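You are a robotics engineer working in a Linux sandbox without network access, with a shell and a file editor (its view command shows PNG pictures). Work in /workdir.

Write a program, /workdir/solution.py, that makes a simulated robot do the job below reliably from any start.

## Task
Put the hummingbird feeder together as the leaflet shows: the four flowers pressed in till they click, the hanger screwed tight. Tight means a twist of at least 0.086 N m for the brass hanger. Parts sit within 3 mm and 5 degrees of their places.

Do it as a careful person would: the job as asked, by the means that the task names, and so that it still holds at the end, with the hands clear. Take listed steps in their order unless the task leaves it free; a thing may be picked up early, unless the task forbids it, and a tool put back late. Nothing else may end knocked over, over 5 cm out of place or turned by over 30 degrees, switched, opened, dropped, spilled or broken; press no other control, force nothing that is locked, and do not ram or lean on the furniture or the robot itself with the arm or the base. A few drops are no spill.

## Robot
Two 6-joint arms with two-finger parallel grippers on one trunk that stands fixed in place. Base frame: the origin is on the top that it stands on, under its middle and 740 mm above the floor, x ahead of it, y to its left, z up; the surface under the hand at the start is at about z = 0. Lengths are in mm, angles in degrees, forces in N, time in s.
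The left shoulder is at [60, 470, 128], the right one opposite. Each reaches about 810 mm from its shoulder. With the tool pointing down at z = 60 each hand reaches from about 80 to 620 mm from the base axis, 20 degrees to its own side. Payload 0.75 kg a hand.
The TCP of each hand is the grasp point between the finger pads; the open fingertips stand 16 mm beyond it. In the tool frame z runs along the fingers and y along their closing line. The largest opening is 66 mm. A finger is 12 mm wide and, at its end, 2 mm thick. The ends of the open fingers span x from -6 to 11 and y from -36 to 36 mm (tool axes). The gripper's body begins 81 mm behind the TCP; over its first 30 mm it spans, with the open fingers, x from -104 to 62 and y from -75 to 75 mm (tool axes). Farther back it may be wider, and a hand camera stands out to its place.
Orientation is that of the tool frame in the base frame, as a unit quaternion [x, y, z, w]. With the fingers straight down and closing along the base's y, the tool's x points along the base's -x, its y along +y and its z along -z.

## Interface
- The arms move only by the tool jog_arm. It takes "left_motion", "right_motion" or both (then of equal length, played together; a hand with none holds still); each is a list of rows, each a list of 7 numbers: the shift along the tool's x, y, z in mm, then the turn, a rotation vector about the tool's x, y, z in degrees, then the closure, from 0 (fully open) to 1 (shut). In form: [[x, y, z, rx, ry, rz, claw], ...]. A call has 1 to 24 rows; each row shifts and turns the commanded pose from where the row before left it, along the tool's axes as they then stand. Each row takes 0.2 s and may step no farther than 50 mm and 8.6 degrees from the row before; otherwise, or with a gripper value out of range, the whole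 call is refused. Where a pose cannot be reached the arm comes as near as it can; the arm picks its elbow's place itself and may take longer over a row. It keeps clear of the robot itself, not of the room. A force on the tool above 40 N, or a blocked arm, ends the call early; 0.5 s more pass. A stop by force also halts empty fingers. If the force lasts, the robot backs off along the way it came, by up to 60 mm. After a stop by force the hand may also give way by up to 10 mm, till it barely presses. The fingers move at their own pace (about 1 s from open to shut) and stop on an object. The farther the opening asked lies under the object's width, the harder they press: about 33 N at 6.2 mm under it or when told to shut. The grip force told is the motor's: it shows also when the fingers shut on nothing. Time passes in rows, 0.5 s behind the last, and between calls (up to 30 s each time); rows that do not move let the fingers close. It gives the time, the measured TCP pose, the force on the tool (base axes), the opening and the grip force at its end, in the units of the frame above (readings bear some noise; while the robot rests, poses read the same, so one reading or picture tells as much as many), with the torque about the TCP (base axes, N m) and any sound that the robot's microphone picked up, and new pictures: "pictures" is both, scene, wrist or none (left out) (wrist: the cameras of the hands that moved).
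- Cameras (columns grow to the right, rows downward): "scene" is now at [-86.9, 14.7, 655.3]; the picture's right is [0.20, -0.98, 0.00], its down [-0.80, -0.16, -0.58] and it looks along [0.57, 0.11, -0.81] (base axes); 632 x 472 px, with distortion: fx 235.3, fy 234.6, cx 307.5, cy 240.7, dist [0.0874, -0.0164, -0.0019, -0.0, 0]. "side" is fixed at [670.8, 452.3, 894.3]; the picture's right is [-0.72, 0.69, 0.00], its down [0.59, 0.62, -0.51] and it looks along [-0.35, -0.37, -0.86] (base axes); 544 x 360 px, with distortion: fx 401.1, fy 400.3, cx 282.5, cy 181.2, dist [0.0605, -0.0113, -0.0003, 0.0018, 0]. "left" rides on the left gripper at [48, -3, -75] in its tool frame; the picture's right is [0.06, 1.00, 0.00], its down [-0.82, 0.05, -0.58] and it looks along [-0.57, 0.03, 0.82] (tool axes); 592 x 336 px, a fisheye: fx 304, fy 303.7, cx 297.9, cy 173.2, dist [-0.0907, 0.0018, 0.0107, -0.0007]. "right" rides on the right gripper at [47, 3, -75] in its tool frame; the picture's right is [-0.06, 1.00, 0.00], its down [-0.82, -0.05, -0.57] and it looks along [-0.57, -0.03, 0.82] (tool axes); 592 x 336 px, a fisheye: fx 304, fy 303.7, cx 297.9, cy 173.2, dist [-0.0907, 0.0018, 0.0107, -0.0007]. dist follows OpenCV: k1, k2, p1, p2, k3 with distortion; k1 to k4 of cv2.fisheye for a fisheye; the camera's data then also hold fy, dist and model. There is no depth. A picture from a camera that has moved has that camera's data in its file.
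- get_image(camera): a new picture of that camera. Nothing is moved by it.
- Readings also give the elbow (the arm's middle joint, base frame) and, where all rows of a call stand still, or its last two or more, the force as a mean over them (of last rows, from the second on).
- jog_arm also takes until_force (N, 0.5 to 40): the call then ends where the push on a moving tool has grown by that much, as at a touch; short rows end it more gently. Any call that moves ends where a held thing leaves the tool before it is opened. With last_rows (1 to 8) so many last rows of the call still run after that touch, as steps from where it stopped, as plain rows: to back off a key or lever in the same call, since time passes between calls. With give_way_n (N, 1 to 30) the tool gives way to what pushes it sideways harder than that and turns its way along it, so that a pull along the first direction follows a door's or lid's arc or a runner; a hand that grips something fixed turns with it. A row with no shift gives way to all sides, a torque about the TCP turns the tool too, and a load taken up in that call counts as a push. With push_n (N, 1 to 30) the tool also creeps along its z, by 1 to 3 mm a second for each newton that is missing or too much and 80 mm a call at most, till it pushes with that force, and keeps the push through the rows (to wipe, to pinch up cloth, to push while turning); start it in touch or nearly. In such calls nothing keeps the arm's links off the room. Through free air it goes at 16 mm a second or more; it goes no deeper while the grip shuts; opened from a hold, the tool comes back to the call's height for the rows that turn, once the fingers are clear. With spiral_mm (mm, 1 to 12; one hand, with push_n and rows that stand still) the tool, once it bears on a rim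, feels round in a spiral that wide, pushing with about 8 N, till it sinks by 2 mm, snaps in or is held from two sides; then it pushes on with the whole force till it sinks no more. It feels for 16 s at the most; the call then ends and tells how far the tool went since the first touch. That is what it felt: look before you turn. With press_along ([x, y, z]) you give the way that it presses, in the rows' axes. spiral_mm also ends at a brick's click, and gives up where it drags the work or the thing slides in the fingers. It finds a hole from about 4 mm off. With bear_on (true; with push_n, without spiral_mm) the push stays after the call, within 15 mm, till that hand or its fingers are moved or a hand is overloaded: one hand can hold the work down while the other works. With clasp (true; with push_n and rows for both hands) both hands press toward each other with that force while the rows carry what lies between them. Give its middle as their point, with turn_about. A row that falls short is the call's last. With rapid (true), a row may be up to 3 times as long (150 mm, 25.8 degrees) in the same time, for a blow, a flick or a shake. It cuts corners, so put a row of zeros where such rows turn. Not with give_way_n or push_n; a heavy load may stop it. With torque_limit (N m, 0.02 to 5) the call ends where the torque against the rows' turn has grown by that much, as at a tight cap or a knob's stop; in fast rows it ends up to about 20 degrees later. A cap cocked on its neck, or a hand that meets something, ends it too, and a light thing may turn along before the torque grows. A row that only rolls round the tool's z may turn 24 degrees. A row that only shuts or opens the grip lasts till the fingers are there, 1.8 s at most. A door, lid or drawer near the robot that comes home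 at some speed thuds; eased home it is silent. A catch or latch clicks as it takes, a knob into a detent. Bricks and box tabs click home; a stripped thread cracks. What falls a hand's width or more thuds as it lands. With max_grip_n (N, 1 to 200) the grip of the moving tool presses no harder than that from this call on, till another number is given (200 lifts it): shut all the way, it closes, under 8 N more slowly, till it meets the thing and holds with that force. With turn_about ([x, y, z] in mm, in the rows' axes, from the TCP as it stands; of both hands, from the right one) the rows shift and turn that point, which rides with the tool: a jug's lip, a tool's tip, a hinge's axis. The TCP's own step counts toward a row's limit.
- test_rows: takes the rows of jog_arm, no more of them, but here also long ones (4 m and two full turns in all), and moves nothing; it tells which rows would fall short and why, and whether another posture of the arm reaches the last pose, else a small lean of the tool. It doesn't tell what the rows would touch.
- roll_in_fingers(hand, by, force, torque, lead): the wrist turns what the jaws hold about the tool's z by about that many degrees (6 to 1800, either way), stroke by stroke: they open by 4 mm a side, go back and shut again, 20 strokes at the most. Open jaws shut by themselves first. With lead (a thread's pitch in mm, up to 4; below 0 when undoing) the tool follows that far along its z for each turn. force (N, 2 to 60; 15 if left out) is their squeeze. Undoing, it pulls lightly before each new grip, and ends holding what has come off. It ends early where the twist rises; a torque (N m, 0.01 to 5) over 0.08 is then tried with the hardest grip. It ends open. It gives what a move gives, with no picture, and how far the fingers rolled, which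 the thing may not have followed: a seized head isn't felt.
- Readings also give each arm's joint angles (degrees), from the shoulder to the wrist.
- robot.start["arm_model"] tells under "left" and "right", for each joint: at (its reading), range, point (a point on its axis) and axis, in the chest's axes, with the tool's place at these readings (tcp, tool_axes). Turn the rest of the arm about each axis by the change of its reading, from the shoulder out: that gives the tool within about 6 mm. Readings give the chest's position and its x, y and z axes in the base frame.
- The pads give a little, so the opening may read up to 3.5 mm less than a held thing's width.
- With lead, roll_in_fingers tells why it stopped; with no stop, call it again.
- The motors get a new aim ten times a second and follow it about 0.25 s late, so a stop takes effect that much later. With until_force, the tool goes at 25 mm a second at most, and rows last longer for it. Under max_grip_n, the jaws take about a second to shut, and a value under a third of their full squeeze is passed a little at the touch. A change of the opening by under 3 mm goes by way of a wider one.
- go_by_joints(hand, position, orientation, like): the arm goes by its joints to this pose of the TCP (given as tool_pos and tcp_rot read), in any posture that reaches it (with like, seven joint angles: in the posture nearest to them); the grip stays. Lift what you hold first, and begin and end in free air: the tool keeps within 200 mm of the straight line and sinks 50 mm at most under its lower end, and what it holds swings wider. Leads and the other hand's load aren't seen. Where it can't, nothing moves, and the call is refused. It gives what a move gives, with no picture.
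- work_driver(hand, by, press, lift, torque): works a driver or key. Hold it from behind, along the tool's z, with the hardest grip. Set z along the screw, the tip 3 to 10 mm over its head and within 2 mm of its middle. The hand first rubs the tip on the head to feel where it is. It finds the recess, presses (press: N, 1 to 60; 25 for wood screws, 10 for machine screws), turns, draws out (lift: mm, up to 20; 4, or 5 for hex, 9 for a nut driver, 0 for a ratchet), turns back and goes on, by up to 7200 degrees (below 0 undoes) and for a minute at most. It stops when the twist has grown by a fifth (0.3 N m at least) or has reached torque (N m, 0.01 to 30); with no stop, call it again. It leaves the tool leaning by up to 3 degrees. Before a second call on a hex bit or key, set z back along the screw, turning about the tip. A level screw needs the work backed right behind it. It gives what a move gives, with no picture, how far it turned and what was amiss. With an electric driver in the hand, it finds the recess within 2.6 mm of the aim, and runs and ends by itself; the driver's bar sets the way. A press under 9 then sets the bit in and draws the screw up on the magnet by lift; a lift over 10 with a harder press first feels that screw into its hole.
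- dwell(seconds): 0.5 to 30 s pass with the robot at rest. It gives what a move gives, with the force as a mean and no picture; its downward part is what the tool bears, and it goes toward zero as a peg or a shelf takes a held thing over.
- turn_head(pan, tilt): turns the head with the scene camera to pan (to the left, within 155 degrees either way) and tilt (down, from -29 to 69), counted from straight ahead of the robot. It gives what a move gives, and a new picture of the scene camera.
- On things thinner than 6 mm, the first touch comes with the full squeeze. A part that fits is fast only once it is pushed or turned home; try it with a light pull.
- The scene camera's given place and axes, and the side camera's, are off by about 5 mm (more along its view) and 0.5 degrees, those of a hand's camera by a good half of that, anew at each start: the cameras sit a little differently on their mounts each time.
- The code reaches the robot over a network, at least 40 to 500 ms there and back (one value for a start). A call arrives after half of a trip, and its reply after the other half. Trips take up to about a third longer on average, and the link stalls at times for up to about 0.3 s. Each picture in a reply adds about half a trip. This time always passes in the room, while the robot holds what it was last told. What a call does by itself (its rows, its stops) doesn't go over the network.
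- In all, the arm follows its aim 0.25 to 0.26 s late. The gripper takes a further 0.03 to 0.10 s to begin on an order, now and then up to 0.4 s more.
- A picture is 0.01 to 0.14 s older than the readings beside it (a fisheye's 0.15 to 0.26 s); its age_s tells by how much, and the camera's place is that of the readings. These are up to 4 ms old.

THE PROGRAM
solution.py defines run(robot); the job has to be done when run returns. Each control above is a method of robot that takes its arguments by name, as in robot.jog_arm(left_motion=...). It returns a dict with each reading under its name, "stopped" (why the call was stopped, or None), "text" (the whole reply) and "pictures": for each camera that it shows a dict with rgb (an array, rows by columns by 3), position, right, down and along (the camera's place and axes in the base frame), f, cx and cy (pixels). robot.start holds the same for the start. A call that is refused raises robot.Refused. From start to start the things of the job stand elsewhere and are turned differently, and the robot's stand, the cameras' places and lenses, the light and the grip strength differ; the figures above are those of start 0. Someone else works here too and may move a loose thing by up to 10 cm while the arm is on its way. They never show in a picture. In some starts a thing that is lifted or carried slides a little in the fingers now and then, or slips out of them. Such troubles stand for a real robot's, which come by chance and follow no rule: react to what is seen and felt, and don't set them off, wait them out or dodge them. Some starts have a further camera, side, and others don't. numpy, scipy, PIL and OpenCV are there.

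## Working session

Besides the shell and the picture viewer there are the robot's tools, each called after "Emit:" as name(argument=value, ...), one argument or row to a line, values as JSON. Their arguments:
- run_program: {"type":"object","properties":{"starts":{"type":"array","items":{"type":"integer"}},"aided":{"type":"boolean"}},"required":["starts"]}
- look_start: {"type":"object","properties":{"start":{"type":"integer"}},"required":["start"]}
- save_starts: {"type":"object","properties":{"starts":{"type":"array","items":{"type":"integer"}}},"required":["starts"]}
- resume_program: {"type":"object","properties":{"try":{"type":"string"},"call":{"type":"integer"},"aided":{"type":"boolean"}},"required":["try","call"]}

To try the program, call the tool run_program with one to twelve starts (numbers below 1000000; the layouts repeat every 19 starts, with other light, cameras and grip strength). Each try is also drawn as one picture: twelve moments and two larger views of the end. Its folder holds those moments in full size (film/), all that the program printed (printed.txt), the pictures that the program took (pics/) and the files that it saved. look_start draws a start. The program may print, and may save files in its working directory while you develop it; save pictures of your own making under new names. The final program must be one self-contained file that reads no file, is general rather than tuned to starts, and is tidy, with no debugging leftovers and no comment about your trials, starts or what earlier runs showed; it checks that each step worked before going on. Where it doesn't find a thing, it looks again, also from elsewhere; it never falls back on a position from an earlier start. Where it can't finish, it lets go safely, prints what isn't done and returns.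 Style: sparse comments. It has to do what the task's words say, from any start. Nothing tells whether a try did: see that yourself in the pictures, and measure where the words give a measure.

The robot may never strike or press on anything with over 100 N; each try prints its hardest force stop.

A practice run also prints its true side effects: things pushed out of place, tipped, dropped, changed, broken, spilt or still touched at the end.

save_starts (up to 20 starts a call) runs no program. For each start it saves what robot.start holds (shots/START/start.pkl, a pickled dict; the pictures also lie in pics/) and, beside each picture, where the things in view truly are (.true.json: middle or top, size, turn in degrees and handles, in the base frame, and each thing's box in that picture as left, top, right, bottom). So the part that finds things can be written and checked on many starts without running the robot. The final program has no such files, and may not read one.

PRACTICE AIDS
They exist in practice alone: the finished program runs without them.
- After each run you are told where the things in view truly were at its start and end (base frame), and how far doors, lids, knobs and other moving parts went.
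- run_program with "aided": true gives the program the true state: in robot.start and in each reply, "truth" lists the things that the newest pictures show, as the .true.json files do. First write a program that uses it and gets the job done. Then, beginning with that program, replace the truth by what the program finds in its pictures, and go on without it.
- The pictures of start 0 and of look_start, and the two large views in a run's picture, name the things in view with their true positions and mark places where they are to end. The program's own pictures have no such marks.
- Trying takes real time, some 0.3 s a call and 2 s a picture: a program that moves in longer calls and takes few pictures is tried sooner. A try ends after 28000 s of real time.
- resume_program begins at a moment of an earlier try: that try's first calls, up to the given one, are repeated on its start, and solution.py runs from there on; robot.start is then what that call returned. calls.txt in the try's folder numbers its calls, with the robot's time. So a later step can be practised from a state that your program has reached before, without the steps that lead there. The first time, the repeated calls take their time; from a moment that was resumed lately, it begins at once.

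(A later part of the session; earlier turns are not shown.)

View /workdir/v/a.png

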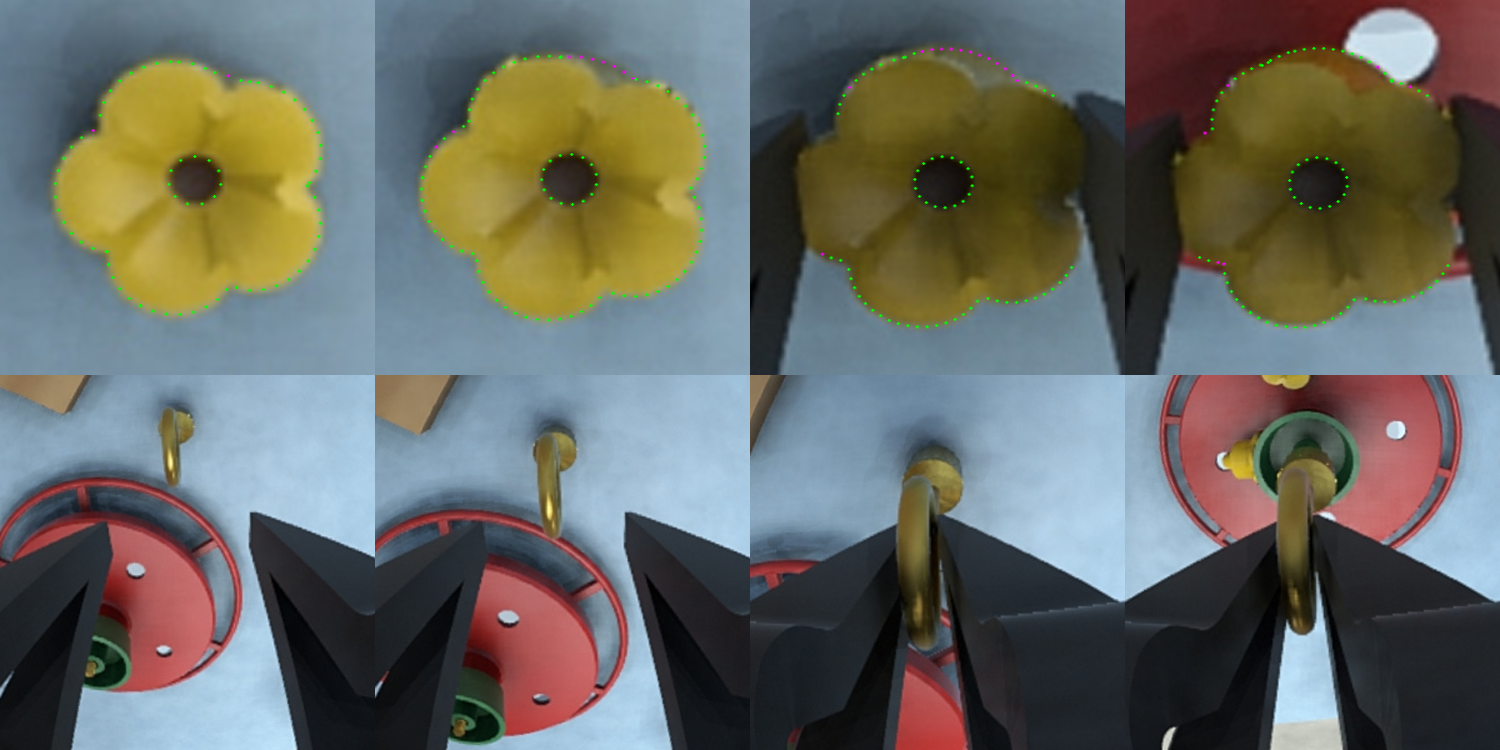

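```bash
cd /workdir && ls && wc -l src/*.py exp/*.py
```

```text
__pycache__
an1.py
build.sh
dev.py
exp
kin.py
lg.py
mont.py
obs.pkl
pics
runs
shots
shp.py
solution.py
src
start0
summ.py
t1.py
t2.py
t3.py
t4.py
t5.py
t6.py
t7.py
v
  100 src/a_geom.py
  245 src/b_vision.py
   28 src/c_parts.py
  245 src/d_arm.py
   42 exp/base0.py
   52 exp/e4.py
  111 exp/e5.py
  160 exp/e6.py
   36 exp/logger.py
 1019 total
```

```bash
cd /workdir && cat src/a_geom.py src/b_vision.py src/c_parts.py
```

```text
"""Assembles the hummingbird feeder: cover, four flowers, ant guard cup, brass hanger."""
import itertools

import cv2
import numpy as np
from scipy import ndimage
from scipy.spatial.transform import Rotation

EX, EY, UP = np.eye(3)


# ---------------------------------------------------------------- geometry

def norm(v):
    return np.linalg.norm(v, axis=-1)


def unit(v):
    v = np.asarray(v, float)
    return v / (norm(v)[..., None] + 1e-12)


def turn(axis, degrees):
    return Rotation.from_rotvec(unit(axis) * np.radians(degrees)).as_matrix()


def exp(rotvec):
    return Rotation.from_rotvec(rotvec).as_matrix()


def log(R):
    return Rotation.from_matrix(R).as_rotvec()


def angle(a, b):
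    return np.degrees(np.arccos(np.clip(unit(a) @ unit(b), -1, 1)))


def swing(a, b):
    """The smallest rotation that takes direction a to direction b."""
    axis = np.cross(a, b)
    if norm(axis) < 1e-9:
        axis = np.cross(a, [0.6, 0.7, 0.39])
    return turn(axis, angle(a, b))


def heading(v):
    return np.degrees(np.arctan2(v[1], v[0]))


def level(degrees):
    return turn(UP, degrees)[:, 0]


def wrap(degrees, period=360):
    return (degrees + period / 2) % period - period / 2


class Pose:
    def __init__(self, p=(0, 0, 0), R=None):
        self.p = np.array(p, float)
        self.R = np.eye(3) if R is None else np.array(R, float)

    def __mul__(self, other):
        return Pose(self(other.p), self.R @ other.R)

    def __call__(self, points):
        return np.asarray(points, float) @ self.R.T + self.p

    def inv(self):
        return Pose(-self.R.T @ self.p, self.R.T)

    def shifted(self, by):
        return Pose(self.p + by, self.R)

    def turned(self, R, about):
        return Pose(about + R @ (self.p - about), R @ self.R)

    def error_to(self, other):
        return np.r_[other.p - self.p, log(other.R @ self.R.T)]

    def moved(self, step):
        return Pose(self.p + step[:3], exp(step[3:]) @ self.R)

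    @property
    def axis(self):
        return self.R[:, 2]


def circle(r, z=0.0, n=48, at=(0, 0)):
    a = np.arange(n) * 2 * np.pi / n
    return np.c_[at[0] + r * np.cos(a), at[1] + r * np.sin(a), np.full(n, z)]


def lathe(*profile, n=48):
    return np.vstack([circle(r, z, n) for r, z in profile])


def rod(a, b, n):
    return np.linspace(np.array(a, float), np.array(b, float), n)


# ---------------------------------------------------------------- pictures

# Linear colour measures that fall off where a part of that colour ends.
CHANNELS = {'red': (1, -1, 0), 'green': (-0.5, 1, -0.5), 'yellow': (-0.3, 1, -0.85), 'dark': (-0.2, -0.3, -0.5)}


class View:
    """A picture with its camera's pose, and a mask of the pixels that tell nothing."""

    def __init__(self, picture, pose=None):
        self.rgb = picture['rgb'].astype(np.float32)
        self.f = np.array([picture['f'], picture.get('fy', picture['f'])])
        self.centre = np.array([picture['cx'], picture['cy']])
        self.dist = np.r_[picture.get('dist', []), np.zeros(5)][:5]
        self.fisheye = picture.get('model') == 'fisheye'
        axes = np.array([picture['right'], picture['down'], picture['along']]).T
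        self.pose = pose or Pose(picture['position'], Rotation.from_matrix(axes).as_matrix())
        self.hidden = np.zeros(self.rgb.shape[:2], np.uint8)
        self.light = float(np.percentile(self.rgb.max(axis=2), 80))
        self.cache = {}

    def project(self, points):
        return self.pixels(self.pose.inv()(points))

    def pixels(self, rays):
        x, y, z = np.moveaxis(rays, -1, 0)
        k = self.dist
        if self.fisheye:
            r = np.hypot(x, y) + 1e-12
            t = np.minimum(np.arctan2(r, z), 1.6)
            s = t * np.polyval([k[3], k[2], k[1], k[0], 1], t * t) / r
            return np.stack([x * s, y * s], -1) * self.f + self.centre
        z = np.maximum(z, 1e-3)
        x, y = x / z, y / z
        r2 = np.minimum(x * x + y * y, 3)
        s = np.polyval([k[4], k[1], k[0], 1], r2)
        return np.stack([x * s + 2 * k[2] * x * y + k[3] * (r2 + 2 * x * x),
                         y * s + 2 * k[3] * x * y + k[2] * (r2 + 2 * y * y)], -1) * self.f + self.centre

    def rays(self, uv):
        m = ((np.asarray(uv, float) - self.centre) / self.f).reshape(-1, 1, 2)
        if self.fisheye:
            m = cv2.fisheye.undistortPoints(m, np.eye(3), self.dist[:4])
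        else:
            m = cv2.undistortPoints(m, np.eye(3), self.dist)
        rays = unit(np.c_[m[:, 0], np.ones(len(m))]) @ self.pose.R.T
        return rays.reshape(np.shape(uv)[:-1] + (3,))

    def on_plane(self, uv, z):
        rays = self.rays(uv)
        return self.pose.p + rays * ((z - self.pose.p[2]) / np.minimum(rays[..., 2:], -0.02))

    def channel(self, colour):
        if colour not in self.cache:
            self.cache[colour] = self.rgb @ np.float32(CHANNELS[colour]) / self.light
        return self.cache[colour]

    def mask(self, colour):
        if (colour, 'mask') not in self.cache:
            r, g, b = np.moveaxis(cv2.GaussianBlur(self.rgb, (0, 0), 0.6), -1, 0)
            floor = 0.05 * self.light
            if colour == 'red':
                found = (r - g > 4 * abs(g - b) - 0.2 * g + floor) & (r > 1.35 * np.maximum(g, b) + floor)
            elif colour == 'green':
                found = (g > 1.15 * r + floor / 2) & (g > 1.1 * b + floor / 2)
            else:
                found = (g > 1.75 * b + floor) & (g > 0.56 * r) & (r > 0.95 * g)
            self.cache[colour, 'mask'] = found.astype(np.uint8)
        return self.cache[colour, 'mask']

    def sample(self, image, uv, outside=0):
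        uv = np.float32(uv).reshape(len(uv), -1, 2)
        values = cv2.remap(image, uv, None, cv2.INTER_LINEAR, borderMode=cv2.BORDER_CONSTANT, borderValue=outside)
        return values[:, 0] if uv.shape[1] == 1 else values

    def shows(self, uv):
        return self.sample(self.hidden, uv, outside=255) == 0

    def hide(self, points, margin=2, mask=None):
        mask = self.hidden if mask is None else mask
        uv = np.clip(self.project(points), -3000, 3000)
        hull = cv2.convexHull(np.int32(np.round(uv)))
        cv2.fillConvexPoly(mask, hull, 255)
        if margin:
            cv2.polylines(mask, [hull], True, 255, 2 * margin + 1)

    def hide_dark(self):
        """Hides the large dark grey patches that the robot's own parts make."""
        top, low = self.rgb.max(axis=2), self.rgb.min(axis=2)
        dark = np.uint8((top < 0.4 * self.light) & (top - low < 0.06 * self.light + 0.1 * top))
        _, labels, stats, _ = cv2.connectedComponentsWithStats(cv2.morphologyEx(dark, cv2.MORPH_OPEN, np.ones((3, 3))))
        large = stats[:, cv2.CC_STAT_AREA] > 1500
        large[0] = False
        self.hidden |= cv2.dilate(np.uint8(large[labels]) * 255, np.ones((5, 5)))

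    def distances(self, colour):
        """Each pixel's distance from the nearest border of that colour."""
        if (colour, 'distance') not in self.cache:
            border = cv2.morphologyEx(self.mask(colour), cv2.MORPH_GRADIENT, np.ones((2, 2))) > self.hidden
            self.cache[colour, 'distance'] = cv2.distanceTransform(np.uint8(~border), cv2.DIST_L2, 3)
        return self.cache[colour, 'distance']


class Shape:
    """A part's model: convex pieces and tubes give its outline, rims are round edges within it.

    A drum (radius, height) hides what lies behind it; an inset is a piece of another colour."""

    def __init__(self, colour, hulls=(), tubes=(), rims=(), drum=None, inset=None):
        self.colour, self.hulls, self.tubes, self.rims = colour, list(hulls), list(tubes), list(rims)
        self.drum, self.inset = drum, inset
        self.points = np.vstack(self.hulls + [line for line, _ in self.tubes] + ([inset.points] if inset else []))
        self.middle = (self.points.min(axis=0) + self.points.max(axis=0)) / 2

    def edges(self, eye, step):
        """Edge points seen from the eye, about step radians apart, and their outward normals."""
        look = swing(UP, self.middle - eye)
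        found, fences = [], []
        for hull in self.hulls:
            local = (hull - eye) @ look
            corners = hull[cv2.convexHull(np.float32(1e3 * local[:, :2] / local[:, 2:]), returnPoints=False)[:, 0]]
            after = np.roll(corners, -1, axis=0)
            normals = np.cross(unit(after - eye), unit(corners - eye))
            ends = np.cumsum(norm(normals))
            at = np.arange(step / 2, ends[-1], step)
            k = np.searchsorted(ends, at)
            back = ((ends[k] - at) / norm(normals)[k])[:, None]
            fences.append(unit(normals))
            found.append((after[k] + back * (corners[k] - after[k]), fences[-1][k]))
        for line, radius in self.tubes:
            every = max(1, int(step * norm(line[0] - eye) / norm(line[1] - line[0]) + 0.5))
            side = unit(np.cross(np.gradient(line, axis=0), line - eye))[::every]
            found += [(line[::every] + radius * s, s) for s in (side, -side)]
        points, normals = (np.vstack(x) for x in zip(*found))
        beside = unit(unit(points - eye) + 0.15 * step * normals)
        free = np.ones(len(points), bool)
        for fence in fences:
            free &= (beside @ fence.T).max(axis=1) > 0
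        for line, radius in self.tubes:
            free &= (beside @ unit(line - eye).T < np.cos(radius / norm(line - eye))).all(axis=1)
        if self.drum:
            sight = eye - points
            top = np.clip((self.drum[1] - points[:, 2]) / np.maximum(sight[:, 2], 1e-6), 0, 1)
            nearest = np.clip(-(points * sight)[:, :2].sum(axis=1) / norm(sight[:, :2]) ** 2, 0, top)
            free &= (norm((points + nearest[:, None] * sight)[:, :2]) > self.drum[0]) | (top == 0)
        found = [(points[free], normals[free])]
        for x, y, z, radius, outward, depth in self.rims:
            if eye[2] - z > 0.3 * norm(eye - [x, y, z]):
                radial = circle(1, n=max(10, int(2 * np.pi * radius / norm(eye - [x, y, z]) / step)))
                ring = [x, y, z] + radius * radial
                ring[:, 2] -= depth * (((eye - ring) * radial).sum(axis=1) < 0)
                found.append((ring, outward * unit(np.cross(np.cross(UP, radial), eye - ring))))
        return tuple(np.vstack(x) for x in zip(*found))


def find_edges(view, shape, pose, reach, step, hidden):
    """Model edge points, their normals, and how many pixels off the picture has them (nan if nowhere)."""
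    found = [match_edges(view, piece, pose, reach, step, hidden) for piece in (shape, shape.inset) if piece]
    return tuple(np.concatenate(x) for x in zip(*found))


def match_edges(view, shape, pose, reach, step, hidden):
    camera = pose.inv() * view.pose
    f = view.f[0]
    points, normals = shape.edges(camera.p, step / f)
    offsets = np.arange(-reach - 2.5, reach + 2.6, 0.5)
    uv = view.pixels((unit(points - camera.p)[:, None] + normals[:, None] * offsets[:, None] / f) @ camera.R)
    blind = view.sample(hidden, uv, outside=255) > 0
    seen = ~blind[:, len(offsets) // 2 - 3:len(offsets) // 2 + 4].any(axis=1)
    if not seen.any():
        return points[seen], normals[seen], np.zeros(0)
    profile = view.sample(view.channel(shape.colour), uv[seen])
    drop = np.zeros_like(profile)
    drop[:, 2:-2] = profile[:, :-4] - profile[:, 4:]
    usable = ~ndimage.maximum_filter1d(blind[seen], 7, axis=1) & (abs(offsets) <= reach)
    if shape.colour != 'dark':
        coloured = view.sample(view.mask(shape.colour) * np.uint8(255), uv[seen]) > 60
        usable &= np.roll(ndimage.maximum_filter1d(coloured, 7, axis=1), 2, axis=1)
    usable &= drop >= ndimage.maximum_filter1d(drop, 3, axis=1)
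    best = np.argmax(drop * usable / (1 + (offsets / reach) ** 2), axis=1)
    rows = np.arange(len(best))
    near = np.clip(best[:, None] + np.arange(-3, 4), 0, len(offsets) - 1)
    weight = np.maximum(drop[rows[:, None], near] - 0.5 * drop[rows, best][:, None], 0) + 1e-9
    off = (weight * offsets[near]).sum(axis=1) / weight.sum(axis=1)
    off[~usable[rows, best] | (drop[rows, best] < 0.04)] = np.nan
    return points[seen], normals[seen], off


class Fit:
    def __init__(self, pose, share=0.0, count=0, spread=9.0, info=None):
        self.pose, self.share, self.count, self.spread, self.info = pose, share, count, spread, info

    def good(self, share=0.6, count=20):
        return self.share >= share and self.count >= count


def fit(view, shape, guess, reach=10, slack=(15, 15, 15), tilt=6, spin=30, hidden=None, step=3):
    """Moves the model from the guess onto the picture's edges. Slack is in mm, tilt and spin in degrees."""
    hidden = view.hidden if hidden is None else hidden
    along = np.outer(guess.axis, guess.axis)
    prior = np.zeros((6, 6))
    prior[:3, :3] = np.diag(1 / np.square(np.ones(3) * slack))
    prior[3:, 3:] = (np.eye(3) - along) / np.radians(tilt) ** 2 + along / np.radians(spin) ** 2
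    centre = Pose(shape.middle)
    guess = guess * centre
    pose, result = guess, Fit(guess * centre.inv())
    for span in [r for r in (24, 24, 16, 10, 10, 6, 4) if r <= reach] + [3, 2, 2]:
        points, normals, off = find_edges(view, shape, pose * centre.inv(), span, step, hidden)
        ok = np.isfinite(off)
        if ok.sum() < 8:
            return Fit(guess * centre.inv())
        arms, normals, off = (points[ok] - shape.middle) @ pose.R.T, normals[ok] @ pose.R.T, off[ok]
        J = np.c_[normals, np.cross(arms, normals)] * (view.f[0] / norm(arms + pose.p - view.pose.p))[:, None]
        move, noise = np.zeros(6), max(0.5, span / 4)
        for scale in (2, 1, 0.7, 0.5):
            weight = 1 / (1 + ((off - J @ move) / (scale * span / 2.5)) ** 2) ** 2 / noise ** 2
            info = J.T @ (J * weight[:, None])
            move = np.linalg.solve(info + prior, J.T @ (weight * off) + prior @ pose.error_to(guess))
        pose = pose.moved(move)
        miss = abs(off - J @ move)
        close = miss < 1
        result = Fit(pose * centre.inv(), close.sum() / len(ok), close.sum(), np.median(miss), info)
    return result


def search(view, shape, guesses, radius, keep=3, **options):
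    """The best fit among the guesses, each tried at level shifts up to that radius."""
    ranked = []
    for guess in guesses:
        eye = guess.inv()(view.pose.p)
        scale = norm(eye - shape.middle) / view.f[0]
        points = guess(shape.edges(eye, 4 / view.f[0])[0])
        points = points[::len(points) // 70 + 1]
        pitch = max(4 * scale, radius / 14)
        ticks = np.arange(-int(radius / pitch), int(radius / pitch) + 1) * pitch
        shifts = np.array([(x, y, 0) for x in ticks for y in ticks if np.hypot(x, y) <= radius])
        uv = view.project(points + shifts[:, None])
        cost = np.minimum(view.sample(view.distances(shape.colour), uv) / (2 * pitch / scale), 1)
        cost = np.where(view.shows(uv), cost, 0.7).mean(axis=1) + 0.05 * norm(shifts) / (radius + 1)
        ranked.append((cost.min(), guess.shifted(shifts[np.argmin(cost)]), pitch / scale))
    ranked.sort(key=lambda entry: entry[0])
    fits = [fit(view, shape, guess, reach=max(6, 2.5 * pitch), **options) for _, guess, pitch in ranked[:keep]]
    return max(fits, key=lambda found: found.share * found.count)


# ---------------------------------------------------------------- parts

RING_RADIUS, ROD_TOP, PORT_RADIUS, PLATE_TOP, BOSS_TOP = 92.0, 77.0, 48.0, 11.4, 27.5
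PORTS = PORT_RADIUS * np.array([EX, EY, -EX, -EY]) + PLATE_TOP * UP
PETAL = Pose([8.0, 0, 21], turn(EY, -17.4))(lathe((1, -0.7), (1, 0.7), n=32) * [6.2, 6.8, 1])
PERCH = (circle(RING_RADIUS, 12.3, 200), 2.45)

BASIN = Shape('red', tubes=[PERCH] + [(rod([75, 0, 12.3], [88, 0, 12.3], 8) @ turn(UP, 60 * k).T, 3.05) for k in range(6)],
              drum=(74, 31), inset=Shape('yellow', [lathe((2.65, 28), (2.65, 76.7), n=16)]))
COVER = Shape('red', [lathe((74, 0), (75, 9.2), (73, PLATE_TOP), n=120), lathe((16.7, PLATE_TOP), (16.7, BOSS_TOP))],
              rims=[(0, 0, BOSS_TOP, 3.6, -1, 0)] + [(*port, 5.45, -1, 0.15) for port in PORTS])
FLOWER = Shape('yellow', [lathe((3, 0), (4.55, 3), (4.55, 8.3), n=24), lathe((9.6, 8.3), (9.7, 19), n=32)]
               + [PETAL @ turn(UP, 72 * k).T for k in range(5)], rims=[(0, 0, 19, 2.7, -1, 0)])
CUP = Shape('green', [lathe((20.6, 0), (24, 22))], rims=[(0, 0, 22, 20.95, -1, 0), (0, 0, 22, 7.55, 1, 0), (0, 0, 22, 3.65, -1, 0)])
HANGER = Shape('yellow', [lathe((9, 0), (9, 20.3), (2.1, 25.7), n=32)],
               [(circle(14.75, 0, 61)[:, [0, 2, 1]] + 65.1 * UP, 2.25), (rod([0, 0, 25.7], [0, 0, 50], 16), 2.05)])

# One finger in the tool frame, with y counted from its pad.
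FINGER = np.array([[-1.2, 0, 16], [8.7, 0, 16], [-1.2, 1.83, 16], [8.7, 1.83, 16],
                   [-28.85, 7.7, -60], [17, 7.7, -40], [19.75, 26.65, -40], [-28.85, 26.65, -60]])
KNUCKLE = lathe((10.6, 4), (10.6, 29), n=24)[:, [0, 2, 1]] + [14, 0, -46]
TIP = np.array([3.75, 0, 16])


def finger_hulls(width):
    return [(hull + width / 2 * EY) * [1, side, 1] for hull in (FINGER, KNUCKLE) for side in (1, -1)]
```

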